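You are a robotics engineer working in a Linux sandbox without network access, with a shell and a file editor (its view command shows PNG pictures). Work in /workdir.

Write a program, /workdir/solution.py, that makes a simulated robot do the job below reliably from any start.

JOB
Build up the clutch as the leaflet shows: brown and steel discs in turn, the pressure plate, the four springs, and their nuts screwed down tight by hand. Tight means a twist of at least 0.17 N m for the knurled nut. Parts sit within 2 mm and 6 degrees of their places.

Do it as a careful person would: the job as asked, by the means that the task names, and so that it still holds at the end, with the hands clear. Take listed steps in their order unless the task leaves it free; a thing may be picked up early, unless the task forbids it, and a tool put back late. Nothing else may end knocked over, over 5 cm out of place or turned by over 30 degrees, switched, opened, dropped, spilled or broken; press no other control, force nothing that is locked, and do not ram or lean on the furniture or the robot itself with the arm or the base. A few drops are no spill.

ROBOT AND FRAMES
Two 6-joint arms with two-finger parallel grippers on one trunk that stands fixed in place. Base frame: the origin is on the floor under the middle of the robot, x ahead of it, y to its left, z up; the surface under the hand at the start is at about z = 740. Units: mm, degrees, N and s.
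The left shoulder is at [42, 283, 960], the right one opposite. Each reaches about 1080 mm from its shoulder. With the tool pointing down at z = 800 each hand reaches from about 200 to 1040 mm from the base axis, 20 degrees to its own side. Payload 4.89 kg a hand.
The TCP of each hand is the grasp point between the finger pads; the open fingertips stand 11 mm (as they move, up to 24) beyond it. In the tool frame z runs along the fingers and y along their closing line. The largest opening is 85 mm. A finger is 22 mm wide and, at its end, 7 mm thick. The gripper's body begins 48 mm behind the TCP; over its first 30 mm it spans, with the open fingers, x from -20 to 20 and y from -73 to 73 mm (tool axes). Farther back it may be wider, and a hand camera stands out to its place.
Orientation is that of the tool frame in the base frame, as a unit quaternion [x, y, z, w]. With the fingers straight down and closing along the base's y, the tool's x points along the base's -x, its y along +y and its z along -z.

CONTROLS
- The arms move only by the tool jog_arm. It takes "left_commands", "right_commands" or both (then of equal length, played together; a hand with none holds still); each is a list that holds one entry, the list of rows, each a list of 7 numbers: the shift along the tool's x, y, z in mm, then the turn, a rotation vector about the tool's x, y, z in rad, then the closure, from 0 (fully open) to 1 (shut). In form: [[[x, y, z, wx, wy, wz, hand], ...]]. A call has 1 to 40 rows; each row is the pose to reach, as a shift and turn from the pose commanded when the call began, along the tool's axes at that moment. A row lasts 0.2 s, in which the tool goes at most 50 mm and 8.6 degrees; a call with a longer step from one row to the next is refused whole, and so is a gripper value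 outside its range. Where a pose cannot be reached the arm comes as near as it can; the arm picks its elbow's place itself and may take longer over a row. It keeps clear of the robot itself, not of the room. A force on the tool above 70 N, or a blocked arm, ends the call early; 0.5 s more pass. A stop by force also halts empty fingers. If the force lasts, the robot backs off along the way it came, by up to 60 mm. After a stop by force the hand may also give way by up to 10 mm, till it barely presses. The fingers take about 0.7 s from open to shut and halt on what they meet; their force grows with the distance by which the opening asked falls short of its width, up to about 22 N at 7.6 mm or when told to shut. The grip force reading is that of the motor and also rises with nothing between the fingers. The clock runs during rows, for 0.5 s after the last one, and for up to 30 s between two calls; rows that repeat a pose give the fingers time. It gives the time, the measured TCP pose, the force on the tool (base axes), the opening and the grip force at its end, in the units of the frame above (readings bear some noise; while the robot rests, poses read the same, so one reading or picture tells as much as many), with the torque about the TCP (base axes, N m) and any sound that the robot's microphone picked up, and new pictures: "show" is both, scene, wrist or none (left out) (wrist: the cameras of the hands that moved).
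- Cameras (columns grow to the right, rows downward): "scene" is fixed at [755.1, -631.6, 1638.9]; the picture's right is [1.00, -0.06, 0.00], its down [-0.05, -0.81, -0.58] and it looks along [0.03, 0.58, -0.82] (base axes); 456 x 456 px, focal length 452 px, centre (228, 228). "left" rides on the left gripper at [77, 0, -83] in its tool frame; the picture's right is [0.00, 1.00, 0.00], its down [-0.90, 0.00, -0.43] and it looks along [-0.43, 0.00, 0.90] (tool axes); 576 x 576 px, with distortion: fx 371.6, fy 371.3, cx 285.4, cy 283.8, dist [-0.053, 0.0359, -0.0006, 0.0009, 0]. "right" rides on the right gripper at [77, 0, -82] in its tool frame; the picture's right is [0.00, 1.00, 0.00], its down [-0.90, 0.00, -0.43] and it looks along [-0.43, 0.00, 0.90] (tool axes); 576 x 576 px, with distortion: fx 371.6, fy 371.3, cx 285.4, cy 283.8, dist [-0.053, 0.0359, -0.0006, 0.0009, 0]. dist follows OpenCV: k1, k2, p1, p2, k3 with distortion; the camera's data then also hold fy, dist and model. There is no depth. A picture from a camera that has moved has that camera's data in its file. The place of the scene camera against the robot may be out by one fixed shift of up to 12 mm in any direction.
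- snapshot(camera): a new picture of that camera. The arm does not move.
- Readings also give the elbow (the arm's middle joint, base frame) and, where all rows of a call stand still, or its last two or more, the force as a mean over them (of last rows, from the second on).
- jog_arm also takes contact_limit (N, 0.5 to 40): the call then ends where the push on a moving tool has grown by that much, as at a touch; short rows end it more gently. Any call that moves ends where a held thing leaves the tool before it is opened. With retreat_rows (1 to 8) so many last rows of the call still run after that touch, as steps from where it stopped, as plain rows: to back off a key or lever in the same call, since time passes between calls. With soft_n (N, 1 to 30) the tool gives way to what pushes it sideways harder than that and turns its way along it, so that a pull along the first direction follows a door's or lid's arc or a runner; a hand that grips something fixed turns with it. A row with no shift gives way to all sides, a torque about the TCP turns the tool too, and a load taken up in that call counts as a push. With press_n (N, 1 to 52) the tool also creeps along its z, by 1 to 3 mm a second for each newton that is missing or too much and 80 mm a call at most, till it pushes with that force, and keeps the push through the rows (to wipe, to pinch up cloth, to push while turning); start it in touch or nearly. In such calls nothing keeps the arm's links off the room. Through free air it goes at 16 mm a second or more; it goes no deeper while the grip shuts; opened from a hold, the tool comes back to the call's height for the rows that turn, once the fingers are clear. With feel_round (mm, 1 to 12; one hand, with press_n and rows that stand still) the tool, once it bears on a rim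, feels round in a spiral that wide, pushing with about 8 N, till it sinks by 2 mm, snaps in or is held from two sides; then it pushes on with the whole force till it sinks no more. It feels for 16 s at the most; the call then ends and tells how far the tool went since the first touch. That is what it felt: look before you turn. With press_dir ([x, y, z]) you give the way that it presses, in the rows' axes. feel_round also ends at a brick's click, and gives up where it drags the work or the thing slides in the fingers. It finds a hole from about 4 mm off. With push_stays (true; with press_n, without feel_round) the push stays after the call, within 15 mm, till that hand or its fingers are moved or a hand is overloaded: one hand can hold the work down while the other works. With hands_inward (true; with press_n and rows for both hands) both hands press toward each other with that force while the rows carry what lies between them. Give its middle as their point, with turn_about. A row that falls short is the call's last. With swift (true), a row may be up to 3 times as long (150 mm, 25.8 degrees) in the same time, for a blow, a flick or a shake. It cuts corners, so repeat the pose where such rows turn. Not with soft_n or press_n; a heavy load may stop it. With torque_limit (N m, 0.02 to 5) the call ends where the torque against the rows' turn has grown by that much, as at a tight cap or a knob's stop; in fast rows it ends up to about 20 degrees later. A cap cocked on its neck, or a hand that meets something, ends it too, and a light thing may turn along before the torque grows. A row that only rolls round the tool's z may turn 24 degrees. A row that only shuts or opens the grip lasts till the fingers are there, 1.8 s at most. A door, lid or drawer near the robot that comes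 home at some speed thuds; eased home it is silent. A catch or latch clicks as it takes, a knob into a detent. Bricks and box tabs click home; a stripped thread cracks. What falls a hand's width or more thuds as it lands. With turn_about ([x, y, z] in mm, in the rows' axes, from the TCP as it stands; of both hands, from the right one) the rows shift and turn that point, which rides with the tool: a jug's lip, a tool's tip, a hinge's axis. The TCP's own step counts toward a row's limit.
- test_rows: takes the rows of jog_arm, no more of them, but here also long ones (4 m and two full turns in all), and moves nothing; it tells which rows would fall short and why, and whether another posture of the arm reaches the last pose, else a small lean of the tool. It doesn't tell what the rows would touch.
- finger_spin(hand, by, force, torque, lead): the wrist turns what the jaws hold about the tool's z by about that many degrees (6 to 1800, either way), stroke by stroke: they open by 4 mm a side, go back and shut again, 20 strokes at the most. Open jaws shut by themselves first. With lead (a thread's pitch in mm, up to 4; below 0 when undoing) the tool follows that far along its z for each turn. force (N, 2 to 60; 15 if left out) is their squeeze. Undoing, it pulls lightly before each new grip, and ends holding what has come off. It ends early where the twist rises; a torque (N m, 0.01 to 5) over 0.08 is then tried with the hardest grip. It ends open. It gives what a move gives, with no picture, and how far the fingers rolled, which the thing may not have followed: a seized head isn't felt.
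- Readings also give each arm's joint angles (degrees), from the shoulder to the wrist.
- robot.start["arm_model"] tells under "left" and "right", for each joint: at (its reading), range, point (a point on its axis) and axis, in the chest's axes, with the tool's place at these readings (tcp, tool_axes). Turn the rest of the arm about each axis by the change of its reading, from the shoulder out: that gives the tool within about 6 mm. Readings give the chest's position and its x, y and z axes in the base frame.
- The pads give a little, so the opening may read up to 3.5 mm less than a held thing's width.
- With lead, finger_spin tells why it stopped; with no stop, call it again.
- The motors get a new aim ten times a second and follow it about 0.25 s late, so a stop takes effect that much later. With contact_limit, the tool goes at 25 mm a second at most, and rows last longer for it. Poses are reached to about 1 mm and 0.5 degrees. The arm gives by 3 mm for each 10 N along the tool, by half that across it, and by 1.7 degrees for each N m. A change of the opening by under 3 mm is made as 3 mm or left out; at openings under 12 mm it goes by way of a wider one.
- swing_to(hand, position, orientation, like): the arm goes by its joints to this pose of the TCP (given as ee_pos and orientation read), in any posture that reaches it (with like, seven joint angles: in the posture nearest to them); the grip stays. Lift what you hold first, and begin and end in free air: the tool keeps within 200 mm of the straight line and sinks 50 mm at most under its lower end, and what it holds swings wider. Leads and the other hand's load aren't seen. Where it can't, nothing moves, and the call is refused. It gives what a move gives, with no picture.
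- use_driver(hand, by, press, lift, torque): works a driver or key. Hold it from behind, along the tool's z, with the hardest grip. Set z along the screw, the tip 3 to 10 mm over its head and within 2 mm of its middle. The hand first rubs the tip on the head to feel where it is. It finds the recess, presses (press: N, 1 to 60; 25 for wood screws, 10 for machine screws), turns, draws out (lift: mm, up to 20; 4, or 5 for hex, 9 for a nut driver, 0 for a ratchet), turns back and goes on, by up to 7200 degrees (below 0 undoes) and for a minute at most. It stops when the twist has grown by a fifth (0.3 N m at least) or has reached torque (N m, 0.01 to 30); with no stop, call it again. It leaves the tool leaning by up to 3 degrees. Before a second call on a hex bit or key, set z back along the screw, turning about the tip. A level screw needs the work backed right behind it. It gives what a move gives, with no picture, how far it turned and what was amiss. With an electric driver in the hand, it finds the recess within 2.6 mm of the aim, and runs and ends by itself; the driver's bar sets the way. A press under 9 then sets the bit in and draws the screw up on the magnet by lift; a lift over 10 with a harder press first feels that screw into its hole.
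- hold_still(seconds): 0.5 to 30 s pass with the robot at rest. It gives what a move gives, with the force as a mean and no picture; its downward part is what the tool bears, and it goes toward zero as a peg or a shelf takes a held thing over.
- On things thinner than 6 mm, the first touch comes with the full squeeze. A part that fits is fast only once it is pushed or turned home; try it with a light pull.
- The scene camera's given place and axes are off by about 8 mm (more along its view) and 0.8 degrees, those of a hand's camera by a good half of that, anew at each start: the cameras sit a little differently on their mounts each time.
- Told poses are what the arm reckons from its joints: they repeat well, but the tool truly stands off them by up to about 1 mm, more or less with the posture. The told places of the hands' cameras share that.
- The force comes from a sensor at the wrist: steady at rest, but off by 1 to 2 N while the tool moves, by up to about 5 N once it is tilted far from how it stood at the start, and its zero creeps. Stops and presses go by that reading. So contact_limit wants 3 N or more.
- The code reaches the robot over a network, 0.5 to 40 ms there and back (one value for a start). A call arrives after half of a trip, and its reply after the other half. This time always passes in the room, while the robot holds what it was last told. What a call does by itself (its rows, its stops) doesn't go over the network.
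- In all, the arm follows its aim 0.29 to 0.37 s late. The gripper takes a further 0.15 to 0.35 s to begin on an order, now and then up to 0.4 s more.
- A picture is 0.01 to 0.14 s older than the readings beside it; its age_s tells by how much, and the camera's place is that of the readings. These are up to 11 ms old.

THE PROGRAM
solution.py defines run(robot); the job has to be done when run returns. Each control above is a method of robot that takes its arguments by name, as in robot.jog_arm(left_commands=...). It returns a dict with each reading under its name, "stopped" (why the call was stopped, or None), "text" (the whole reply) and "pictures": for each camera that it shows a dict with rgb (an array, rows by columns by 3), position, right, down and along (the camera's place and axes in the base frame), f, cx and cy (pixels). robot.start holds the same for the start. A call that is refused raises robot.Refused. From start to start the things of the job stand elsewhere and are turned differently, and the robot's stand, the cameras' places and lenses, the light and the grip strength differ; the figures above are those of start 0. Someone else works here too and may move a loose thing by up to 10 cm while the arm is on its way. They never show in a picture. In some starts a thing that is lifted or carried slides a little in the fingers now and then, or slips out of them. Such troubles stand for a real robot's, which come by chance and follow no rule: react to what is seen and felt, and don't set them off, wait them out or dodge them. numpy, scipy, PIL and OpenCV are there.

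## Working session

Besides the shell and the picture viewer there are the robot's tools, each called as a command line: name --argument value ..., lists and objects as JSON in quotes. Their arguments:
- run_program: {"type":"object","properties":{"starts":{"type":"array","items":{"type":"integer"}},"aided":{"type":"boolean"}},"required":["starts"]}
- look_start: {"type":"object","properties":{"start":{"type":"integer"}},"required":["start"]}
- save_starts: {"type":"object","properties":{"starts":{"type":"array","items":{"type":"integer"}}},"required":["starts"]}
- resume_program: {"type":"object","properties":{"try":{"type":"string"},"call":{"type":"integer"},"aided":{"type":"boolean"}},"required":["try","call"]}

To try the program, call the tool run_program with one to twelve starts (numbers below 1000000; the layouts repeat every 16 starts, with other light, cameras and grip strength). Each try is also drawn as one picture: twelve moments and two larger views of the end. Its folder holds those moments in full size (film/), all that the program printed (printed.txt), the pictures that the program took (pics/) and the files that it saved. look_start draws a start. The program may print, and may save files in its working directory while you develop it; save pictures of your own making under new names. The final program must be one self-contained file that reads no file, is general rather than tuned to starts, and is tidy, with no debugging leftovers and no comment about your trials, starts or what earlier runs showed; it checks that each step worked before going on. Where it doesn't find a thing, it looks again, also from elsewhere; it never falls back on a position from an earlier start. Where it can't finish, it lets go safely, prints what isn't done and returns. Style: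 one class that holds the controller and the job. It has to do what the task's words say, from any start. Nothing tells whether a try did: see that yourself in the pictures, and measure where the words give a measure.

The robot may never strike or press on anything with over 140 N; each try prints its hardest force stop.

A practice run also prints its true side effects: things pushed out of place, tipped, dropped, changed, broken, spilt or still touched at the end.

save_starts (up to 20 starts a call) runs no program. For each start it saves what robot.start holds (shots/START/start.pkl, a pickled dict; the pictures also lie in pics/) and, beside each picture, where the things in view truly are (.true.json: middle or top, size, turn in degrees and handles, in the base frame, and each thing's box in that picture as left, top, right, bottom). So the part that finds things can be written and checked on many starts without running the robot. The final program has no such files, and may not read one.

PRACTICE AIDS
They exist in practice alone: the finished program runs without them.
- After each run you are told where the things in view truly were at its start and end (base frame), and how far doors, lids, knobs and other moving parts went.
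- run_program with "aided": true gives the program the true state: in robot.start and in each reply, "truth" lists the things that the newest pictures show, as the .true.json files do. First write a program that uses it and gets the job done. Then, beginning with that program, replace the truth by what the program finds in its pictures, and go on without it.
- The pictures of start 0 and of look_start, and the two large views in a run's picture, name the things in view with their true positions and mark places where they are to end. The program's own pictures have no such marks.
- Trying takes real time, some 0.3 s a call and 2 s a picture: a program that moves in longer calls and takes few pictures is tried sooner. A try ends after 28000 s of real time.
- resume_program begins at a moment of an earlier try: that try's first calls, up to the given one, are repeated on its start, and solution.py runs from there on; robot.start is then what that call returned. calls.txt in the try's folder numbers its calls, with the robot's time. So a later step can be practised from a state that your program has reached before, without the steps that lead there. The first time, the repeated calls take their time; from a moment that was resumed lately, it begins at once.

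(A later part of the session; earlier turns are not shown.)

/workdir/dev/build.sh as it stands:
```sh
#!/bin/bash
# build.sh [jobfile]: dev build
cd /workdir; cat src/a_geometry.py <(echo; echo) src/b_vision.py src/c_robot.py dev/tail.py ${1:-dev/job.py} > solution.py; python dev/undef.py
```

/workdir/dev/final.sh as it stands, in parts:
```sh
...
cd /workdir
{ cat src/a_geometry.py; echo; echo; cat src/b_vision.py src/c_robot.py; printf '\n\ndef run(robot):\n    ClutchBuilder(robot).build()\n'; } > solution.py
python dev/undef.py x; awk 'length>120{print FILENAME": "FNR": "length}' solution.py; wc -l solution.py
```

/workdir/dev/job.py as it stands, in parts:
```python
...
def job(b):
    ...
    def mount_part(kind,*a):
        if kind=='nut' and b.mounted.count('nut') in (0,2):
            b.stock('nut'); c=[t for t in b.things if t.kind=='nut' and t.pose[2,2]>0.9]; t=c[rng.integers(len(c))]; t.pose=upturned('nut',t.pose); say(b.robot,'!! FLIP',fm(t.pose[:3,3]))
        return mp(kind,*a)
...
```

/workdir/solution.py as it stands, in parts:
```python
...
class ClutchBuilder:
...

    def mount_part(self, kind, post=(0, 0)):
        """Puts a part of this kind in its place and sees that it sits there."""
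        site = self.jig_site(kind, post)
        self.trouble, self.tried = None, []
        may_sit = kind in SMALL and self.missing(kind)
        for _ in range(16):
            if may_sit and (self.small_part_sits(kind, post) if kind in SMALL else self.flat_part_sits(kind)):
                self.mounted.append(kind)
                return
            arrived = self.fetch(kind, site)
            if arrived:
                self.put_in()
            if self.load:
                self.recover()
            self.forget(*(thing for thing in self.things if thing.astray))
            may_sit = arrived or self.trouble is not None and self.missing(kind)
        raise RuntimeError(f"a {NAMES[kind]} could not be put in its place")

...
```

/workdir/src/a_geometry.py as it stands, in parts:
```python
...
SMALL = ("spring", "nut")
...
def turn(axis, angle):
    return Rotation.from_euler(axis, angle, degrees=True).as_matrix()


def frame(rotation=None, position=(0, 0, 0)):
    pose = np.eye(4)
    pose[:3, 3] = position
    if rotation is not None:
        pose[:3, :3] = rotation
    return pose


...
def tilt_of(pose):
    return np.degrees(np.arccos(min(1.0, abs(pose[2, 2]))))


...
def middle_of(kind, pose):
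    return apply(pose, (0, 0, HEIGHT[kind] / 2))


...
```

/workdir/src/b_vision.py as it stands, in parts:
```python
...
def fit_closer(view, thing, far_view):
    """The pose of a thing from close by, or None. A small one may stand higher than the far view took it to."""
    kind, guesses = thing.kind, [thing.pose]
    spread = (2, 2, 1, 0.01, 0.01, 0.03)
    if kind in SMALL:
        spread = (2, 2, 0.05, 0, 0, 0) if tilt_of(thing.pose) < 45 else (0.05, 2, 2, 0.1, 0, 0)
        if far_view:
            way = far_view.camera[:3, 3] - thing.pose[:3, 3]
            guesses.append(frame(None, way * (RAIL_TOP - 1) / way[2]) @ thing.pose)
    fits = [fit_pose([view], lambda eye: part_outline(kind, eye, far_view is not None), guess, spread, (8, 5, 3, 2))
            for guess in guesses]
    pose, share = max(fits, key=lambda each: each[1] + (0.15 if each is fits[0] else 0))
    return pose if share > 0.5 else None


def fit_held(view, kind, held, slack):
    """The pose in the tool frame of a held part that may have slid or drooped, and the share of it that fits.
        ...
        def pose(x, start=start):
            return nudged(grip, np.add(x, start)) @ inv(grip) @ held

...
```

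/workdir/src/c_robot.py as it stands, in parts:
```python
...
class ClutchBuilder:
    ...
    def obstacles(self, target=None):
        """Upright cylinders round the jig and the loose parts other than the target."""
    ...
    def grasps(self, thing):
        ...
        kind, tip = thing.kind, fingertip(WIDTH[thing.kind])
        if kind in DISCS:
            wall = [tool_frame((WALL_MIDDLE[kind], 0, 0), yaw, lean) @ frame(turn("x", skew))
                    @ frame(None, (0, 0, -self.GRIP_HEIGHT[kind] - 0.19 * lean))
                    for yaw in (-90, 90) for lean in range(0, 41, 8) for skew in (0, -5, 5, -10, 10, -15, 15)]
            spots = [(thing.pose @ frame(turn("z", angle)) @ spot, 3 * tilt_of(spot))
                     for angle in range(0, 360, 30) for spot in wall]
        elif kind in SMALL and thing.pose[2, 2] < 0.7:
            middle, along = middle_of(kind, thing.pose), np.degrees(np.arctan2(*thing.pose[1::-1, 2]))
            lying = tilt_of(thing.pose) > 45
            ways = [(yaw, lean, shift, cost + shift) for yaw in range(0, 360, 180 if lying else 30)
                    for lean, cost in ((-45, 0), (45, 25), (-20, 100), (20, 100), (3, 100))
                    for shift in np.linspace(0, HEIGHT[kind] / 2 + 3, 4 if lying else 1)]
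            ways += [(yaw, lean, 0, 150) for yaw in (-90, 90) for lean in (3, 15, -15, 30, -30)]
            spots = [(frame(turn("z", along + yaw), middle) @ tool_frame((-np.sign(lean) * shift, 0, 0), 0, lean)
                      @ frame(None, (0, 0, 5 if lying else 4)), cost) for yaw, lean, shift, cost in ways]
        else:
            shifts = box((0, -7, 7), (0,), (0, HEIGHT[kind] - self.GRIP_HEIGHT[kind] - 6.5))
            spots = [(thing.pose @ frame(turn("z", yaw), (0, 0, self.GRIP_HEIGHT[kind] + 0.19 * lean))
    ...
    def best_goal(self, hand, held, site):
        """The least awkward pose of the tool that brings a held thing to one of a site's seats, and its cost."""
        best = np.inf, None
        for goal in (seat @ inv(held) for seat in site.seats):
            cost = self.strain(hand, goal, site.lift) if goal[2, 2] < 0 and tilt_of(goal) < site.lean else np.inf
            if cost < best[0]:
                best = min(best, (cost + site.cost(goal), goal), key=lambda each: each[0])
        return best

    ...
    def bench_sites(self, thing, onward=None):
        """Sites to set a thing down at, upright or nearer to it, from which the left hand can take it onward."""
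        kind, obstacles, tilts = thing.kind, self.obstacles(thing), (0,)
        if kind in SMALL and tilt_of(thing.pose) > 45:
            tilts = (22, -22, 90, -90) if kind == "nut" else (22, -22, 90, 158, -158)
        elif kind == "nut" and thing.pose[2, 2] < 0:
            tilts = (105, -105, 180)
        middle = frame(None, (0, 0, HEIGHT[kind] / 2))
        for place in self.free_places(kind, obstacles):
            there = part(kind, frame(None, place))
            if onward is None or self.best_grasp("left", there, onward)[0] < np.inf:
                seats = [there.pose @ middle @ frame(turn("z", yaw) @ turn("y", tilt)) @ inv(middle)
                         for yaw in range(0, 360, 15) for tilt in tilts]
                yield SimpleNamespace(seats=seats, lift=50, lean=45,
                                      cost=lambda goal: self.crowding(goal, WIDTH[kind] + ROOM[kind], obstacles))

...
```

View /workdir/view/v.png

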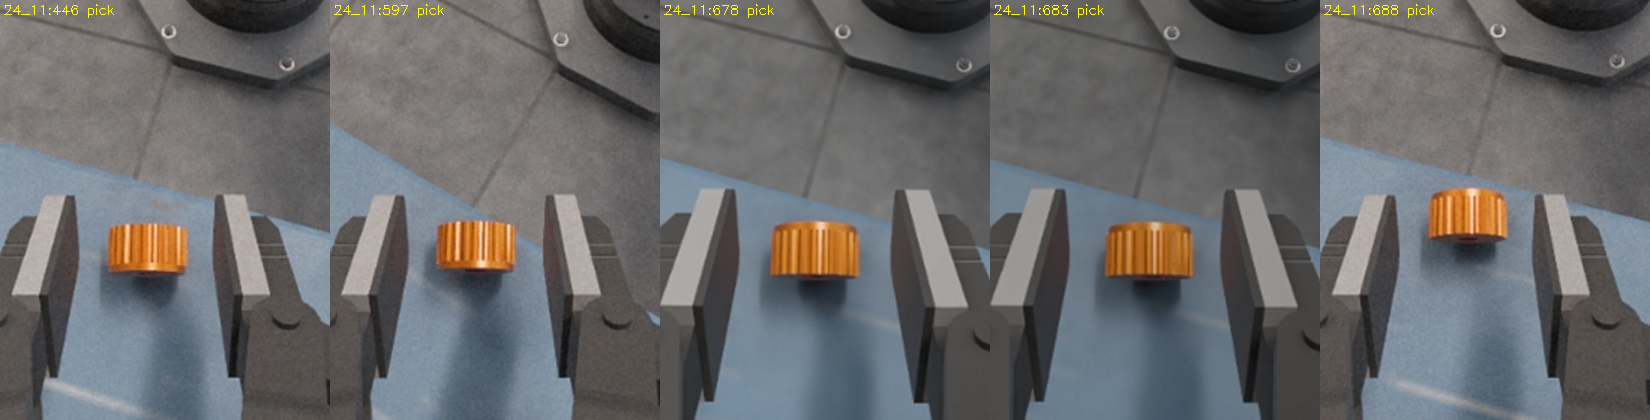

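```bash
cd /workdir; python - <<'E'
def edit(p,pairs):
    s=open(p).read()
    for a,b in pairs:
        assert s.count(a)==1,(s.count(a),a)
        s=s.replace(a,b)
    open(p,'w').write(s)
edit('src/b_vision.py',[('''    return pose if share > 0.5 else None


def fit_held''','''    return pose if share > (0.5 if tilt_of(pose) < 45 else 0.38) else None


def fit_held''')])
edit('src/c_robot.py',[
('''            middle, along = middle_of(kind, thing.pose), np.degrees(np.arctan2(*thing.pose[1::-1, 2]))
            lying = tilt_of(thing.pose) > 45
''','''            middle, lying = middle_of(kind, thing.pose), tilt_of(thing.pose) > 45
            along = np.degrees(np.arctan2(*thing.pose[1::-1, 2 if lying else 0]))
'''),
('''        kind, obstacles, tilts = thing.kind, self.obstacles(thing), (0,)
        if kind in SMALL and tilt_of(thing.pose) > 45:
            tilts = (22, -22, 90, -90) if kind == "nut" else (22, -22, 90, 158, -158)
        elif kind == "nut" and thing.pose[2, 2] < 0:
            tilts = (105, -105, 180)
''','''        kind, obstacles, slants = thing.kind, self.obstacles(thing), [np.eye(3)]
        if kind in SMALL and tilt_of(thing.pose) > 45:
            slants = [turn("y", tilt) for tilt in (22, -22, 90, -90) + ((158, -158) if kind == "spring" else ())]
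        elif kind == "nut" and thing.pose[2, 2] < 0:
            slants = [turn("y", 180)] + [turn("y", 105) @ turn("z", roll) for roll in range(0, 360, 30)]
'''),
('''frame(turn("z", yaw) @ turn("y", tilt)) @ inv(middle)
                         for yaw in range(0, 360, 15) for tilt in tilts]
                yield SimpleNamespace(seats=seats, lift=50, lean=45,''','''frame(turn("z", yaw) @ slant) @ inv(middle)
                         for yaw in range(0, 360, 15) for slant in slants]
                yield SimpleNamespace(seats=seats, lift=50, lean=42,'''),
('''        return min(best''','''        return min(best''') if False else ('''                best = min(best, (cost + site.cost(goal), goal), key''','''                best = min(best, (cost + site.cost(goal), goal), key'''),
])
E
grep -n "def bench_sites" -A18 src/c_robot.py; grep -n "def best_goal" -A10 src/c_robot.py
```

```text
369:    def bench_sites(self, thing, onward=None):
370-        """Sites to set a thing down at, upright or nearer to it, from which the left hand can take it onward."""
371-        kind, obstacles, slants = thing.kind, self.obstacles(thing), [np.eye(3)]
372-        if kind in SMALL and tilt_of(thing.pose) > 45:
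373-            slants = [turn("y", tilt) for tilt in (22, -22, 90, -90) + ((158, -158) if kind == "spring" else ())]
374-        elif kind == "nut" and thing.pose[2, 2] < 0:
375-            slants = [turn("y", 180)] + [turn("y", 105) @ turn("z", roll) for roll in range(0, 360, 30)]
376-        middle = frame(None, (0, 0, HEIGHT[kind] / 2))
377-        for place in self.free_places(kind, obstacles):
378-            there = part(kind, frame(None, place))
379-            if onward is None or self.best_grasp("left", there, onward)[0] < np.inf:
380-                seats = [there.pose @ middle @ frame(turn("z", yaw) @ slant) @ inv(middle)
381-                         for yaw in range(0, 360, 15) for slant in slants]
382-                yield SimpleNamespace(seats=seats, lift=50, lean=42,
383-                                      cost=lambda goal: self.crowding(goal, WIDTH[kind] + ROOM[kind], obstacles))
384-
385-    # ------------------------------------------------------------ handling
386-
387-    def holds(self):
305:    def best_goal(self, hand, held, site):
306-        """The least awkward pose of the tool that brings a held thing to one of a site's seats, and its cost."""
307-        best = np.inf, None
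308-        for goal in (seat @ inv(held) for seat in site.seats):
309-            cost = self.strain(hand, goal, site.lift) if goal[2, 2] < 0 and tilt_of(goal) < site.lean else np.inf
310-            if cost < best[0]:
311-                best = min(best, (cost + site.cost(goal), goal), key=lambda each: each[0])
312-        return best
313-
314-    def crowding(self, pose, opening, obstacles):
315-        """What it costs to have the open hand among obstacles."""
```

```bash
cd /workdir; sed -i 's/lift=50, lean=42,/lift=50, lean=43,/' src/c_robot.py; sed -i "s/^SEED=300.*/SEED=400; DIST=dict(spring=(95,140),nut=(85,160))/; s/in (0,2):/in (1,):/" dev/job.py; dev/build.sh
```

```text
(no output)
```

run_program --starts '[1,2,3,5,6,12,13]' --aided true

```text
start 1: the program ran to its end; ended at 2102 s after 753 calls; force stops 0; side effects: none; picture: runs/025_start1/film.png
truly, at the start (base frame, mm): lined friction disc middle [758.0, 247.0, 754.0], turned -82.0 degrees; plain steel disc middle [758.0, 425.0, 753.0], turned -70.0 degrees; lined friction disc middle [942.0, -150.0, 754.0], turned -100.0 degrees; plain steel disc middle [936.0, 247.0, 753.0], turned -86.0 degrees; lined friction disc middle [936.0, 425.0, 754.0], turned -73.0 degrees; pressure plate middle [969.0, -369.0, 755.0], turned 11.0 degrees; coil spring middle [755.0, -101.0, 754.0], turned -112.0 degrees; coil spring middle [714.0, -129.0, 754.0], turned -90.0 degrees; coil spring middle [817.0, -206.0, 754.0], turned 44.0 degrees; coil spring middle [842.0, -337.0, 754.0], turned 60.0 degrees; knurled nut middle [665.0, -102.0, 746.0], turned -163.0 degrees; knurled nut middle [781.0, -161.0, 746.0], turned -3.0 degrees; knurled nut middle [683.0, -319.0, 746.0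], turned -159.0 degrees; knurled nut middle [766.0, -340.0, 746.0], turned -160.0 degrees
truly, at the end (base frame, mm): lined friction disc middle [880.0, 50.0, 793.0], turned -90.0 degrees; plain steel disc middle [880.0, 50.0, 796.0], turned -149.0 degrees; lined friction disc middle [880.0, 50.0, 798.0], turned -60.0 degrees; lined friction disc middle [881.0, 49.0, 788.0], turned -60.0 degrees; pressure plate middle [880.0, 50.0, 815.0], turned 90.0 degrees; coil spring middle [855.0, 25.0, 824.0], turned -121.0 degrees; coil spring middle [904.0, 25.0, 824.0], turned -9.0 degrees; coil spring middle [905.0, 74.0, 824.0], turned 1.0 degrees; coil spring middle [856.0, 74.0, 824.0], turned -57.0 degrees; knurled nut middle [855.0, 25.0, 844.0], turned -145.0 degrees; knurled nut middle [905.0, 25.0, 844.0], turned 38.0 degrees; knurled nut middle [905.0, 74.0, 844.0], turned -105.0 degrees; knurled nut middle [855.0, 74.0, 844.0], turned -125.0 degrees
Nut 1 is down and tight at 0.26 N m.
Nut 2 is down and tight at 0.26 N m.
Nut 3 is down and tight at 0.26 N m.
Nut 4 is down and tight at 0.26 N m.
The clutch is built up.

start 2: the program ran to its end; ended at 873 s after 444 calls; force stops 0; side effects: clutch coil on the floor; picture: runs/025_start2/film.png
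truly, at the start (base frame, mm): lined friction disc middle [708.0, 297.0, 754.0], turned -82.0 degrees; plain steel disc middle [680.0, 481.0, 752.0], turned -70.0 degrees; lined friction disc middle [883.0, -103.0, 754.0], turned -102.0 degrees; plain steel disc middle [886.0, 297.0, 753.0], turned -86.0 degrees; lined friction disc middle [886.0, 475.0, 754.0], turned -73.0 degrees; pressure plate middle [875.0, -420.0, 755.0], turned 119.0 degrees; coil spring middle [710.0, 90.0, 754.0], turned -102.0 degrees; coil spring middle [629.0, -21.0, 754.0], turned -142.0 degrees; coil spring middle [708.0, -78.0, 754.0], turned 37.0 degrees; coil spring middle [809.0, -257.0, 754.0], turned -126.0 degrees; knurled nut middle [737.0, -174.0, 746.0], turned 65.0 degrees; knurled nut middle [637.0, -205.0, 746.0], turned -14.0 degrees; knurled nut middle [661.0, -159.0, 746.0], turned -96.0 degrees; knurled nut middle [750.0, -231.0, 746.0], turned 16.0 degrees
truly, at the end (base frame, mm): lined friction disc middle [830.0, 100.0, 793.0], turned -90.0 degrees; lined friction disc middle [830.0, 100.0, 798.0], turned 0.0 degrees; lined friction disc middle [830.0, 100.0, 788.0], turned -90.0 degrees; pressure plate middle [830.0, 100.0, 815.0], turned -180.0 degrees; coil spring middle [471.0, 37.0, 14.0], turned -86.0 degrees; coil spring middle [854.0, 75.0, 824.0], turned -123.0 degrees; coil spring middle [855.0, 125.0, 824.0], turned -22.0 degrees; coil spring middle [805.0, 75.0, 824.0], turned 25.0 degrees; knurled nut middle [737.0, -174.0, 746.0], turned 65.0 degrees; knurled nut middle [637.0, -205.0, 746.0], turned -14.0 degrees; knurled nut middle [661.0, -159.0, 746.0], turned -96.0 degrees; knurled nut middle [750.0, -231.0, 746.0], turned 16.0 degrees
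Stopped: no spring was found. Not done: set spring 4, start nut 1, tighten nut 1, start nut 2, tighten nut 2, start nut 3, tighten nut 3, start nut 4, tighten nut 4.

start 3: the program ran to its end; ended at 2480 s after 955 calls; force stops 0; side effects: none; picture: runs/025_start3/film.png
truly, at the start (base frame, mm): lined friction disc middle [708.0, 247.0, 754.0], turned -82.0 degrees; plain steel disc middle [708.0, 425.0, 753.0], turned -70.0 degrees; lined friction disc middle [886.0, -147.0, 754.0], turned -101.0 degrees; plain steel disc middle [886.0, 247.0, 753.0], turned -86.0 degrees; lined friction disc middle [925.0, 463.0, 750.0], turned -69.0 degrees; pressure plate middle [885.0, -384.0, 755.0], turned -22.0 degrees; coil spring middle [632.0, -62.0, 754.0], turned -137.0 degrees; coil spring middle [627.0, -139.0, 754.0], turned 70.0 degrees; coil spring middle [715.0, -214.0, 754.0], turned 53.0 degrees; coil spring middle [733.0, -412.0, 754.0], turned 123.0 degrees; knurled nut middle [705.0, -152.0, 746.0], turned -80.0 degrees; knurled nut middle [605.0, -190.0, 746.0], turned 105.0 degrees; knurled nut middle [748.0, -323.0, 746.0], turned -37.0 degrees; knurled nut middle [619.0, -373.0, 746.0], turned -119.0 degrees
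truly, at the end (base frame, mm): lined friction disc middle [830.0, 50.0, 793.0], turned -90.0 degrees; plain steel disc middle [830.0, 49.0, 796.0], turned -151.0 degrees; lined friction disc middle [830.0, 49.0, 798.0], turned -150.0 degrees; lined friction disc middle [830.0, 49.0, 788.0], turned -180.0 degrees; pressure plate middle [830.0, 49.0, 815.0], turned 0.0 degrees; coil spring middle [854.0, 24.0, 824.0], turned -111.0 degrees; coil spring middle [854.0, 75.0, 824.0], turned 36.0 degrees; coil spring middle [804.0, 25.0, 824.0], turned -76.0 degrees; coil spring middle [805.0, 75.0, 824.0], turned 97.0 degrees; knurled nut middle [855.0, 25.0, 844.0], turned 34.0 degrees; knurled nut middle [805.0, 25.0, 844.0], turned 52.0 degrees; knurled nut middle [805.0, 74.0, 844.0], turned -39.0 degrees; knurled nut middle [855.0, 74.0, 844.0], turned -145.0 degrees
Nut 1 is down and tight at 0.26 N m.
Nut 2 is down and tight at 0.26 N m.
Nut 3 is down and tight at 0.26 N m.
Nut 4 is down and tight at 0.26 N m.
The clutch is built up.

start 5: the program ran to its end; ended at 2331 s after 876 calls; force stops 1, the hardest at 71 N; side effects: none; picture: runs/025_start5/film.png
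truly, at the start (base frame, mm): lined friction disc middle [758.0, 247.0, 754.0], turned -82.0 degrees; plain steel disc middle [758.0, 425.0, 753.0], turned -70.0 degrees; lined friction disc middle [936.0, -147.0, 754.0], turned -101.0 degrees; plain steel disc middle [936.0, 247.0, 753.0], turned -86.0 degrees; lined friction disc middle [936.0, 425.0, 754.0], turned -73.0 degrees; pressure plate middle [933.0, -377.0, 755.0], turned -177.0 degrees; coil spring middle [658.0, -47.0, 754.0], turned 135.0 degrees; coil spring middle [789.0, -190.0, 754.0], turned 87.0 degrees; coil spring middle [772.0, -280.0, 754.0], turned 56.0 degrees; coil spring middle [775.0, -396.0, 754.0], turned -138.0 degrees; knurled nut middle [772.0, -100.0, 746.0], turned -137.0 degrees; knurled nut middle [740.0, -163.0, 746.0], turned 148.0 degrees; knurled nut middle [672.0, -307.0, 746.0], turned 118.0 degrees; knurled nut middle [707.0, -397.0, 746.0], turned 92.0 degrees
truly, at the end (base frame, mm): lined friction disc middle [880.0, 50.0, 793.0], turned -90.0 degrees; plain steel disc middle [880.0, 50.0, 796.0], turned -150.0 degrees; lined friction disc middle [880.0, 50.0, 798.0], turned -60.0 degrees; plain steel disc middle [880.0, 50.0, 790.0], turned -90.0 degrees; lined friction disc middle [880.0, 49.0, 788.0], turned -60.0 degrees; pressure plate middle [880.0, 49.0, 815.0], turned -180.0 degrees; coil spring middle [905.0, 25.0, 824.0], turned -54.0 degrees; coil spring middle [905.0, 75.0, 824.0], turned 102.0 degrees; coil spring middle [855.0, 24.0, 824.0], turned 34.0 degrees; coil spring middle [855.0, 75.0, 824.0], turned 177.0 degrees; knurled nut middle [905.0, 74.0, 844.0], turned -65.0 degrees; knurled nut middle [905.0, 25.0, 844.0], turned 163.0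 degrees; knurled nut middle [855.0, 25.0, 844.0], turned 115.0 degrees; knurled nut middle [855.0, 74.0, 844.0], turned 136.0 degrees
Nut 1 is down and tight at 0.26 N m.
Nut 2 is down and tight at 0.26 N m.
Nut 3 is down and tight at 0.26 N m.
Nut 4 is down and tight at 0.26 N m.
The clutch is built up.

start 6: the program ran to its end; ended at 2016 s after 715 calls; force stops 0; side effects: none; picture: runs/025_start6/film.png
truly, at the start (base frame, mm): lined friction disc middle [708.0, 297.0, 754.0], turned -82.0 degrees; plain steel disc middle [708.0, 475.0, 753.0], turned -70.0 degrees; lined friction disc middle [886.0, -97.0, 754.0], turned -101.0 degrees; plain steel disc middle [886.0, 297.0, 753.0], turned -86.0 degrees; lined friction disc middle [886.0, 475.0, 754.0], turned -73.0 degrees; pressure plate middle [920.0, -287.0, 755.0], turned 99.0 degrees; coil spring middle [657.0, 22.0, 754.0], turned -96.0 degrees; coil spring middle [768.0, -63.0, 754.0], turned -14.0 degrees; coil spring middle [648.0, -100.0, 754.0], turned 68.0 degrees; coil spring middle [748.0, -248.0, 754.0], turned 173.0 degrees; knurled nut middle [722.0, -36.0, 746.0], turned 165.0 degrees; knurled nut middle [660.0, -32.0, 746.0], turned 159.0 degrees; knurled nut middle [796.0, -229.0, 746.0], turned 46.0 degrees; knurled nut middle [795.0, -371.0, 746.0], turned 22.0 degrees
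truly, at the end (base frame, mm): lined friction disc middle [830.0, 100.0, 793.0], turned -90.0 degrees; plain steel disc middle [830.0, 100.0, 796.0], turned -150.0 degrees; lined friction disc middle [830.0, 99.0, 798.0], turned 0.0 degrees; lined friction disc middle [830.0, 100.0, 788.0], turned -90.0 degrees; pressure plate middle [830.0, 99.0, 815.0], turned -180.0 degrees; coil spring middle [855.0, 124.0, 824.0], turned -94.0 degrees; coil spring middle [855.0, 74.0, 824.0], turned -14.0 degrees; coil spring middle [805.0, 75.0, 824.0], turned -30.0 degrees; coil spring middle [805.0, 124.0, 824.0], turned 122.0 degrees; knurled nut middle [855.0, 124.0, 844.0], turned 102.0 degrees; knurled nut middle [855.0, 75.0, 844.0], turned -100.0 degrees; knurled nut middle [805.0, 75.0, 844.0], turned 96.0 degrees; knurled nut middle [805.0, 124.0, 844.0], turned -142.0 degrees
Nut 1 is down and tight at 0.26 N m.
Nut 2 is down and tight at 0.26 N m.
Nut 3 is down and tight at 0.26 N m.
Nut 4 is down and tight at 0.26 N m.
The clutch is built up.

start 12: the program ran to its end; ended at 830 s after 414 calls; force stops 0; side effects: clutch coil on the floor; picture: runs/025_start12/film.png
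truly, at the start (base frame, mm): lined friction disc middle [708.0, 247.0, 754.0], turned -82.0 degrees; plain steel disc middle [700.0, 428.0, 753.0], turned -71.0 degrees; lined friction disc middle [886.0, -147.0, 754.0], turned -101.0 degrees; plain steel disc middle [886.0, 247.0, 753.0], turned -86.0 degrees; lined friction disc middle [886.0, 425.0, 754.0], turned -73.0 degrees; pressure plate middle [880.0, -388.0, 755.0], turned -149.0 degrees; coil spring middle [647.0, -21.0, 754.0], turned -73.0 degrees; coil spring middle [770.0, -163.0, 754.0], turned 159.0 degrees; coil spring middle [686.0, -142.0, 754.0], turned -5.0 degrees; coil spring middle [763.0, -337.0, 754.0], turned 85.0 degrees; knurled nut middle [694.0, -1.0, 746.0], turned -103.0 degrees; knurled nut middle [679.0, -212.0, 746.0], turned -86.0 degrees; knurled nut middle [718.0, -326.0, 746.0], turned 97.0 degrees; knurled nut middle [641.0, -312.0, 746.0], turned 108.0 degrees
truly, at the end (base frame, mm): lined friction disc middle [830.0, 50.0, 793.0], turned -90.0 degrees; lined friction disc middle [830.0, 50.0, 798.0], turned -150.0 degrees; lined friction disc middle [830.0, 49.0, 788.0], turned -90.0 degrees; pressure plate middle [830.0, 49.0, 815.0], turned -90.0 degrees; coil spring middle [855.0, 26.0, 824.0], turned 178.0 degrees; coil spring middle [856.0, 75.0, 824.0], turned 18.0 degrees; coil spring middle [805.0, 24.0, 824.0], turned 81.0 degrees; knurled nut middle [677.0, -3.0, 746.0], turned -116.0 degrees; knurled nut middle [679.0, -212.0, 746.0], turned -86.0 degrees; knurled nut middle [718.0, -326.0, 746.0], turned 97.0 degrees; knurled nut middle [641.0, -312.0, 746.0], turned 108.0 degrees
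Stopped: no spring was found. Not done: set spring 4, start nut 1, tighten nut 1, start nut 2, tighten nut 2, start nut 3, tighten nut 3, start nut 4, tighten nut 4.

start 13: the program ran to its end; ended at 795 s after 409 calls; force stops 0; side effects: clutch coil on the floor; picture: runs/025_start13/film.png
truly, at the start (base frame, mm): lined friction disc middle [758.0, 247.0, 754.0], turned -82.0 degrees; plain steel disc middle [758.0, 425.0, 753.0], turned -70.0 degrees; lined friction disc middle [936.0, -147.0, 754.0], turned -101.0 degrees; plain steel disc middle [936.0, 247.0, 753.0], turned -86.0 degrees; lined friction disc middle [1011.0, 425.0, 749.0], turned -73.0 degrees; pressure plate middle [968.0, -324.0, 755.0], turned -73.0 degrees; coil spring middle [684.0, 41.0, 754.0], turned -42.0 degrees; coil spring middle [727.0, -176.0, 754.0], turned 6.0 degrees; coil spring middle [823.0, -115.0, 754.0], turned 81.0 degrees; coil spring middle [819.0, -248.0, 754.0], turned -104.0 degrees; knurled nut middle [759.0, -58.0, 746.0], turned -26.0 degrees; knurled nut middle [709.0, -50.0, 746.0], turned -94.0 degrees; knurled nut middle [680.0, -210.0, 746.0], turned -158.0 degrees; knurled nut middle [817.0, -331.0, 746.0], turned 93.0 degrees
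truly, at the end (base frame, mm): lined friction disc middle [880.0, 50.0, 788.0], turned -90.0 degrees; lined friction disc middle [880.0, 50.0, 798.0], turned -90.0 degrees; lined friction disc middle [880.0, 50.0, 793.0], turned -150.0 degrees; pressure plate middle [880.0, 49.0, 815.0], turned 0.0 degrees; coil spring middle [855.0, 24.0, 824.0], turned 77.0 degrees; coil spring middle [904.0, 74.0, 824.0], turned 69.0 degrees; coil spring middle [904.0, 25.0, 824.0], turned 36.0 degrees; coil spring middle [716.0, -616.0, 14.0], turned -73.0 degrees; knurled nut middle [759.0, -58.0, 746.0], turned -26.0 degrees; knurled nut middle [709.0, -50.0, 746.0], turned -94.0 degrees; knurled nut middle [680.0, -210.0, 746.0], turned -158.0 degrees; knurled nut middle [817.0, -331.0, 746.0], turned 93.0 degrees
Stopped: no spring was found. Not done: set spring 4, start nut 1, tighten nut 1, start nut 2, tighten nut 2, start nut 3, tighten nut 3, start nut 4, tighten nut 4.
```

```bash
cd /workdir; cp dev/final_v1.py solution.py; for s in 1 2 3 5 6 12 13; do echo "=== $s"; grep -E "DROP|FLIP|MARK.*(spring|nut|end)|^>> [0-9]+ (pick)|FALSE.*(pick|put_down|carry)|press_n" runs/025_start$s/log.txt | sed -n '/MARK.*spring/,$p' | sed -E 's/^(>>|<<|==|!!) //; s/mount_part //; s/^[0-9]+ f.*press_n.* \[[0-9.]+ [0-9.]+ ([0-9.]+)\] F.*/P\1/; s/^[0-9]+ pick (l|r)[a-z]+ (s|n)[a-z]+/\1\2/; s/MARK [0-9]+.*/#/; s/FALSE ([0-9]+) carry//; s/ 7[345][0-9]\]/]/; s/DROP [a-z]+/D/' | tr '\n' ';' | cut -c1-1300; echo; done; grep -n -B7 -A4 -iE "force (on|above|stop)|overload| 7[0-9] N" runs/025_start5/log.txt | sed -E 's/ (br|st|pl|sp)\[[-0-9. ]*\]t[0-9]+y-?[0-9]+//g' | cut -c1-200 | head -30
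```

```text
=== 1
#;ls[714 -130]t0 ;D 126 h 76;;ls[808 -58]t0 ;#;ls[754 -101]t0 ;;rs[816 -207]t0 ;ls[648 -1]t0 ;D 112 h 123;;ls[638 64]t0 ;#;ls[629 43]t0 ;D 98 h 76;;ls[769 15]t0 ;#;rs[843 -338]t0 ;ls[648 0]t0 ;D 133 h 52;;rs[728 31]t90 ;ls[648 0]t0 ;#;ln[782 -162]t0 ;D 153 h 50;;ln[821 -100]t0 ;P870.3;FLIP [765.5 -341.1 752.4];#;ln[664 -103]t0 ;D 147 h 107;;ln[683 -319]t0 ;P870.9;#;rn[766 -341]t180 ;rn[634 -58]t105 ;ln[640 -56]t0 ;D 148 h 47;;ln[723 -17]t0 ;P864.4;ln[647 64]t180 ;rn[699 3]t105 ;ln[633 -9]t0 ;P869.1;#;ln[639 -80]t0 ;D 125 h 70;;ln[752 1]t0 ;P869.2;#;

=== 2
#;ls[709 90]t0 ;D 107 h 125;;ls[628 -21]t0 ;#;ls[707 -77]t0 ;D 134 h 113;;ls[774 15]t0 ;#;rs[808 -256]t0 ;FALSE 300 pick;rs[810 -257]t0 ;ls[600 -0]t0 ;D 106 h 53;;rs[727 73]t90 ;ls[600 0]t0 ;#;#;

=== 3
#;ls[631 -61]t0 ;D 103 h 122;;rs[790 -105]t90 ;ls[600 0]t0 ;#;ls[627 -138]t0 ;D 137 h 113;;ls[758 -18]t0 ;#;ls[715 -214]t0 ;D 107 h 57;;rs[751 -110]t90 ;FALSE 309 pick;rs[753 -110]t90 ;ls[600 -0]t0 ;#;rs[733 -411]t0 ;ls[600 32]t0 ;D 135 h 48;;rs[672 49]t90 ;ls[600 -0]t0 ;#;ln[706 -153]t0 ;D 131 h 73;;ln[792 -89]t0 ;P863.7;rn[599 -1]t180 ;ln[595 37]t105 ;ln[600 40]t0 ;P869.9;FLIP [604.7 -190.1 753.1];#;ln[619 -373]t0 ;D 157 h 92;;rn[775 -80]t90 ;rn[594 -3]t90 ;ln[600 -0]t0 ;;ln[657 17]t0 ;P863.5;ln[600 1]t180 ;rn[595 -37]t105 ;ln[600 -40]t0 ;P870.2;#;rn[605 -190]t180 ;rn[595 -3]t105 ;ln[600 -0]t0 ;D 151 h 48;;ln[650 8]t0 ;P863.6;rn[599 -0]t180 ;ln[595 37]t105 ;ln[600 40]t0 ;P870.2;#;rn[747 -321]t0 ;ln[600 -0]t0 ;D 86 h 114;;rn[720 65]t90 ;rn[603 -6]t90 ;ln[600 0]t0 ;P869.6;#;

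=== 5
#;ls[658 -47]t0 ;D 135 h 80;;rs[855 -65]t90 ;ls[648 -0]t0 ;#;ls[789 -190]t0 ;D 104 h 126;;ls[811 -167]t90 ;ls[648 -0]t0 ;#;rs[772 -280]t0 ;ls[640 -32]t0 ;D 126 h 48;;rs[726 3]t90 ;ls[648 -0]t0 ;ls[641 31]t0 ;#;rs[775 -397]t0 ;ls[640 -8]t0 ;D 135 h 48;;ls[701 74]t0 ;#;ln[741 -164]t0 ;D 130 h 70;;ln[823 -85]t0 ;P870.9;FLIP [671.8 -306.6 753.1];#;ln[771 -103]t0 ;D 99 h 126;;rn[862 -16 822]t90 ;FALSE 555 pick;rn[862 -16 822]t90 ;FALSE 565 pick;rn[862 -16 822]t90 ;FALSE 577 pick;ln[862 -16 822]t90 ;ln[645 -6]t90 ;ln[648 0]t0 ;P870.8;#;rn[672 -307]t180 ;rn[634 -42]t105 ;ln[640 -40]t0 ;D 126 h 53;;ln[735 -11]t0 ;P863.4;rn[648 0]t180 ;ln[635 37]t105 ;ln[640 -40]t0 ;P869.7;#;rn[707 -397]t0 ;ln[640 0]t0 ;D 92 h 100;;ln[762 41]t0 ;P869.2;#;

=== 6
#;ls[650 -101]t0 ;D 98 h 109;;rs[836 -20]t90 ;ls[767 -64]t0 ;#;ls[658 22]t0 ;D 99 h 125;;ls[606 42]t90 ;ls[600 56]t0 ;FALSE 247 pick;ls[769 80 811]t0 ;#;ls[591 -59]t0 ;D 139 h 48;;ls[688 42]t90 ;ls[600 0]t0 ;#;ls[749 -248]t0 ;D 117 h 118;;rs[787 -113]t90 ;ls[600 40]t0 ;#;ln[661 -31]t0 ;D 159 h 57;;ln[716 -1]t0 ;P870.5;FLIP [796.7 -370.7 754.0];#;ln[723 -36]t0 ;D 160 h 91;;ln[753 1]t0 ;P870.2;#;rn[798 -230]t0 ;ln[600 0]t0 ;D 152 h 48;;ln[664 23]t0 ;P871.7;#;rn[795 -371]t180 ;ln[595 -3]t105 ;ln[600 -0]t0 ;D 134 h 51;;ln[690 49]t0 ;P867.6;ln[599 0]t180 ;rn[595 -37]t105 ;ln[600 40]t0 ;P870.5;#;

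=== 12
#;ls[686 -142]t0 ;D 127 h 69;;rs[797 -70]t90 ;ls[771 -163]t0 ;#;ls[647 -21]t0 ;D 118 h 125;;ls[587 27]t0 ;#;rs[762 -338]t0 ;ls[600 -16]t0 ;D 102 h 63;;rs[690 -89]t90 ;ls[600 -0]t0 ;#;#;

=== 13
#;ls[823 -115]t0 ;D 97 h 99;;ls[855 -63]t0 ;#;ls[727 -176]t0 ;D 117 h 123;;ls[782 -143]t0 ;#;ls[684 41]t0 ;D 96 h 79;;rs[773 -6]t90 ;ls[648 0]t0 ;#;rs[819 -248]t0 ;ls[640 32]t0 ;D 99 h 81;;#;

119-107 LOOK pick r 
120-   settled 1 [0.03 0.26 0.10] 0.41
121-109 f>pick>move r 8 {'contact_limit': 5} t204 [923.9 -209.2 773.3] F [-0.4 -0.9 3.5] M [0.07 0.05 0.02] op 36.8 0.0 
122-110 f>pick>open_to r 3  t205 [923.8 -209.2 771.3] F [-0.1 0.3 -0.1] M [-0.06 0.00 0.01] op 19.6 43.5 
123-111 f>pick>move r 5  t207 [924.0 -209.5 816.3] F [-0.3 0.2 -0.9] M [-0.07 -0.04 -0.02] op 19.6 44.1 
124->> 111 put_down 
125-112 haul>haul>move r 19  t212 [711.8 26.6 782.3] F [-0.5 0.6 -0.5] M [-0.12 -0.09 0.02] op 19.6 43.8 
126:113 f>put_down>move r 19 {'contact_limit': 3} t215 [711.7 25.4 764.1] F [-0.8 0.3 1.2] M [-0.06 -0.13 0.01] op 19.2 43.7 stopped in row 16 (right hand): the force on the tool change
127-114 put_down>let_go>open_to r 3  t217 [711.7 25.4 764.1] F [-0.4 0.0 0.7] M [-0.01 -0.06 0.01] op 33.2 0.0 
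128-115 put_down>let_go>move r 5  t219 [711.5 25.5 813.9] F [-0.4 -0.6 0.4] M [0.08 -0.07 -0.01] op 33.2 0.0 
129->> 115 pick left brown[680 80 740]t0 
130-118 LOOK look_from l 
--
144-131 empty_hand>let_go>move l 5  t249 [716.0 138.0 931.0] F [0.0 1.0 -0.4] M [-0.14 0.01 -0.01] op 32.8 0.1 
145-133 recover>look_from>open_to l 3  t254 [684.8 137.9 1070.0] F [0.7 0.4 -0.6] M [-0.07 0.10 0.00] op 85.2 0.2 
146-134 LOOK look_from l 
147->> 134 pick left brown[698 46 741]t0 
148-136 LOOK look_from l 
149-138 LOOK pick l 
150-   settled 2 [0.26 -0.22 0.01] 0.32
151:141 f>pick>move l 8 {'contact_limit': 5} t267 [698.9 109.2 763.2] F [0.3 0.2 1.4] M [-0.04 0.05 0.00] op 36.4 0.0 stopped in row 8 (left hand): the force on the tool changed 
152-142 f>pick>open_to l 3  t269 [698.8 109.6 764.3] F [-0.2 1.1 3.1] M [-0.01 0.02 -0.01] op 19.6 43.8 
153-143 f>pick>move l 5  t271 [698.6 109.3 808.5] F [-0.1 0.9 -0.9] M [-0.10 0.00 -0.01] op 19.6 43.2 
154->> 143 carry 
155-144 LOOK in_hand l 
--
175-162 LOOK pick r 
176-   settled 3 [0.07 0.05 0.21] 0.36
177-166 f>pick>move r 10 {'contact_limit': 5} t310 [933.2 -376.5 778.1] F [-0.1 0.8 -0.4] M [-0.13 -0.01 0.01] op 42.4 0.1 
178-167 f>pick>open_to r 3  t312 [933.2 -376.6 778.4] F [-1.3 0.4 4.4] M [0.29 -0.13 0.11] op 25.2 43.6 
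```

```bash
cd /workdir && ls && cat dev/final.sh && wc -l src/*.py && grep -n -i "stop" runs/025_start5/log.txt | grep -v "None" | head -40
```

```text
dev
pics
runs
shots
solution.py
src
start0
view
#!/bin/bash
cd /workdir
{ cat src/a_geometry.py; echo; echo; cat src/b_vision.py src/c_robot.py; printf '\n\ndef run(robot):\n    ClutchBuilder(robot).build()\n'; } > solution.py
python dev/undef.py x; awk 'length>120{print FILENAME": "FNR": "length}' solution.py; wc -l solution.py
  301 src/a_geometry.py
  449 src/b_vision.py
  688 src/c_robot.py
 1438 total
126:113 f>put_down>move r 19 {'contact_limit': 3} t215 [711.7 25.4 764.1] F [-0.8 0.3 1.2] M [-0.06 -0.13 0.01] op 19.2 43.7 stopped in row 16 (right hand): the force on the tool change
139:129 haul>haul>move l 14  t246 [715.6 138.3 881.1] F [0.7 0.2 0.5] M [-0.03 0.09 -0.01] op 0.0 33.8 stopped in row 5 (left hand): the held thing left the tool; 
151:141 f>pick>move l 8 {'contact_limit': 5} t267 [698.9 109.2 763.2] F [0.3 0.2 1.4] M [-0.04 0.05 0.00] op 36.4 0.0 stopped in row 8 (left hand): the force on the tool changed 
182:170 f>put_down>move r 19 {'contact_limit': 3} t323 [688.0 192.2 788.9] F [0.1 -0.1 -2.2] M [0.01 0.01 0.00] op 25.2 43.5 stopped in row 11 (right hand): the force on the tool change
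203:193 put_in>lower>move l 6 {'contact_limit': 4} t366 [878.5 49.4 837.9] F [-0.1 0.9 -1.2] M [-0.14 0.00 0.02] op 25.2 43.8 stopped in row 6 (left hand): the force on the tool changed 
243:227 f>put_down>move r 18 {'contact_limit': 3} t440 [640.9 -2.9 781.0] F [-1.5 -1.2 0.6] M [0.21 -0.22 0.01] op 19.6 43.7 stopped in row 15 (right hand): the force on the tool change
303:280 f>put_down>move l 19 {'contact_limit': 3} t545 [640.0 3.8 776.1] F [0.6 1.6 0.1] M [-0.25 0.02 -0.05] op 20.0 44.1 stopped in row 16 (left hand): the force on the tool changed
344:315 f>put_down>move r 18 {'contact_limit': 3} t615 [641.3 -32.4 777.5] F [0.4 0.0 0.2] M [-0.05 0.01 0.01] op 19.6 43.5 stopped in row 18 (right hand): the force on the tool change
379:346 f>put_down>move r 18 {'contact_limit': 3} t689 [640.1 -5.4 775.5] F [-0.5 -0.9 0.8] M [0.13 -0.09 0.02] op 19.6 44.2 stopped in row 15 (right hand): the force on the tool change
403:374 put_in>lower>move l 11 {'contact_limit': 5} t735 [859.4 33.5 869.4] F [-1.4 0.4 -0.3] M [-0.19 -0.10 0.04] op 20.0 43.9 stopped in row 6 (left hand): the force on the tool changed 
404:375 put_in>lower>move l 18 {'contact_limit': 4} t736 [859.8 33.8 870.0] F [-2.0 0.8 -0.2] M [-0.16 -0.15 0.05] op 20.0 43.6 stopped in row 3 (left hand): the force on the tool changed 
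410:378 f>put_down>move l 18 {'contact_limit': 3} t745 [649.2 26.7 778.7] F [-0.6 2.0 1.5] M [-0.27 -0.11 0.04] op 20.0 43.7 stopped in row 10 (left hand): the force on the tool changed
462:424 f>put_down>move r 19 {'contact_limit': 3} t832 [640.4 -8.5 777.8] F [-0.4 0.5 0.5] M [-0.07 -0.09 0.00] op 20.0 43.8 stopped in row 19 (right hand): the force on the tool change
555:498 put_in>lower>move l 6 {'contact_limit': 4} t959 [902.1 25.9 870.9] F [0.3 2.3 0.6] M [-0.35 -0.03 -0.01] op 23.6 44.1 stopped in row 6 (left hand): the force on the tool changed 
623:553 f>pick>move r 10 {'contact_limit': 5} t1224 [871.6 -20.8 874.2] F [-1.1 0.8 3.0] M [-0.06 -0.05 0.03] op 22.4 0.0 stopped in row 3 (right hand): the force on the tool changed
635:563 f>pick>move r 10 {'contact_limit': 5} t1245 [869.3 -18.5 859.1] F [1.3 1.1 -0.7] M [-0.19 0.10 0.00] op 22.4 0.1 stopped in row 6 (right hand): the force on the tool changed
654:582 look_from>travel>move l 10  t1274 [856.8 70.0 912.0] F [-5.0 2.5 -4.2] M [-0.13 -0.49 -0.29] op 84.8 0.1 stopped in row 3 (left hand): the force on the tool passed i stops so far: 1, the hardest at 71 N
664:590 f>pick>move l 10 {'contact_limit': 5} t1292 [867.4 -13.0 841.2] F [-0.7 2.4 0.2] M [-0.31 -0.09 0.01] op 22.8 0.1  stops so far: 1, the hardest at 71 N
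665:591 f>pick>open_to l 3  t1294 [867.4 -13.0 841.1] F [-0.5 2.5 0.2] M [-0.32 -0.08 0.01] op 12.8 44.1  stops so far: 1, the hardest at 71 N
666:592 f>pick>move l 5  t1295 [867.4 -12.7 886.4] F [-0.1 2.6 -1.1] M [-0.33 -0.03 -0.01] op 12.8 43.4  stops so far: 1, the hardest at 71 N
668:593 haul>haul>move l 15  t1299 [647.7 0.6 786.9] F [0.0 2.3 -0.4] M [-0.29 0.01 0.01] op 12.8 43.8  stops so far: 1, the hardest at 71 N
669:594 f>put_down>move l 18 {'contact_limit': 3} t1302 [647.8 0.6 771.0] F [0.5 2.0 0.7] M [-0.27 0.04 0.01] op 12.8 43.6 stopped in row 14 (left hand): the force on the tool changed stops so far: 1, the hardest at 71 N
670:595 put_down>let_go>open_to l 3  t1304 [647.8 0.6 771.0] F [0.1 2.4 0.3] M [-0.30 0.01 0.01] op 25.6 0.0  stops so far: 1, the hardest at 71 N
671:596 put_down>let_go>move l 5  t1306 [647.6 0.7 820.9] F [0.1 2.5 -1.2] M [-0.34 -0.01 -0.01] op 25.6 0.0  stops so far: 1, the hardest at 71 N
674:599 find_again>look_from>open_to l 3  t1313 [625.1 -5.2 940.5] F [0.3 2.2 -0.4] M [-0.28 0.05 0.00] op 84.8 0.0  stops so far: 1, the hardest at 71 N
678:604 f>pick>move l 10 {'contact_limit': 5} t1324 [655.4 12.2 765.7] F [-3.1 0.9 0.0] M [-0.04 -0.32 0.31] op 34.0 0.0  stops so far: 1, the hardest at 71 N
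679:605 f>pick>open_to l 3  t1326 [655.4 12.2 765.7] F [-2.9 0.8 0.2] M [-0.01 -0.30 0.28] op 23.6 43.9  stops so far: 1, the hardest at 71 N
680:606 f>pick>move l 5  t1327 [655.3 12.2 810.6] F [-3.1 0.8 -0.8] M [-0.08 -0.29 0.28] op 23.6 43.7  stops so far: 1, the hardest at 71 N
682:607 haul>haul>move l 22  t1332 [641.7 3.5 786.8] F [0.8 3.1 -0.4] M [-0.40 0.10 -0.14] op 23.6 43.7  stops so far: 1, the hardest at 71 N
683:608 f>put_down>move l 18 {'contact_limit': 3} t1336 [641.0 3.6 768.5] F [1.6 2.3 0.3] M [-0.33 0.16 -0.12] op 23.6 43.9 stopped in row 15 (left hand): the force on the tool changed stops so far: 1, the hardest at 71 N
684:609 put_down>let_go>open_to l 3  t1338 [641.0 3.6 768.5] F [0.7 2.1 0.1] M [-0.28 0.11 -0.09] op 36.4 0.1  stops so far: 1, the hardest at 71 N
685:610 put_down>let_go>move l 5  t1339 [641.0 3.7 818.7] F [0.3 2.7 -1.5] M [-0.40 -0.03 -0.12] op 36.4 0.0  stops so far: 1, the hardest at 71 N
687:612 find_again>look_from>open_to l 3  t1345 [627.6 0.5 939.8] F [0.6 2.9 -0.2] M [-0.39 0.08 0.01] op 85.2 0.1  stops so far: 1, the hardest at 71 N
691:617 f>pick>move l 10 {'contact_limit': 5} t1353 [644.0 0.7 766.6] F [0.6 2.6 0.5] M [-0.35 0.09 -0.02] op 34.4 0.1  stops so far: 1, the hardest at 71 N
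692:618 f>pick>open_to l 3  t1355 [644.0 0.8 766.6] F [0.6 2.8 0.5] M [-0.37 0.09 -0.03] op 23.6 43.4  stops so far: 1, the hardest at 71 N
693:619 f>pick>move l 5  t1356 [643.7 0.9 812.1] F [0.3 2.4 -0.2] M [-0.32 0.05 -0.03] op 23.6 43.6  stops so far: 1, the hardest at 71 N
697:621 haul>haul>move l 15  t1360 [903.2 75.2 893.8] F [0.2 2.8 -0.5] M [-0.37 0.03 -0.02] op 23.6 43.6  stops so far: 1, the hardest at 71 N
700:623 f>carry>move l 6 {'contact_limit': 6} t1362 [902.2 75.1 879.3] F [-0.3 2.2 0.6] M [-0.28 -0.02 0.00] op 23.6 43.9  stops so far: 1, the hardest at 71 N
704:629 put_in>lower>move l 3 {'contact_limit': 5} t1369 [903.4 75.3 874.4] F [0.2 2.3 0.1] M [-0.32 0.02 0.00] op 23.6 44.0  stops so far: 1, the hardest at 71 N
705:630 put_in>lower>move l 5 {'contact_limit': 4} t1371 [903.0 74.5 870.9] F [-0.1 1.8 2.6] M [-0.29 0.02 0.01] op 23.6 44.0  stops so far: 1, the hardest at 71 N
```

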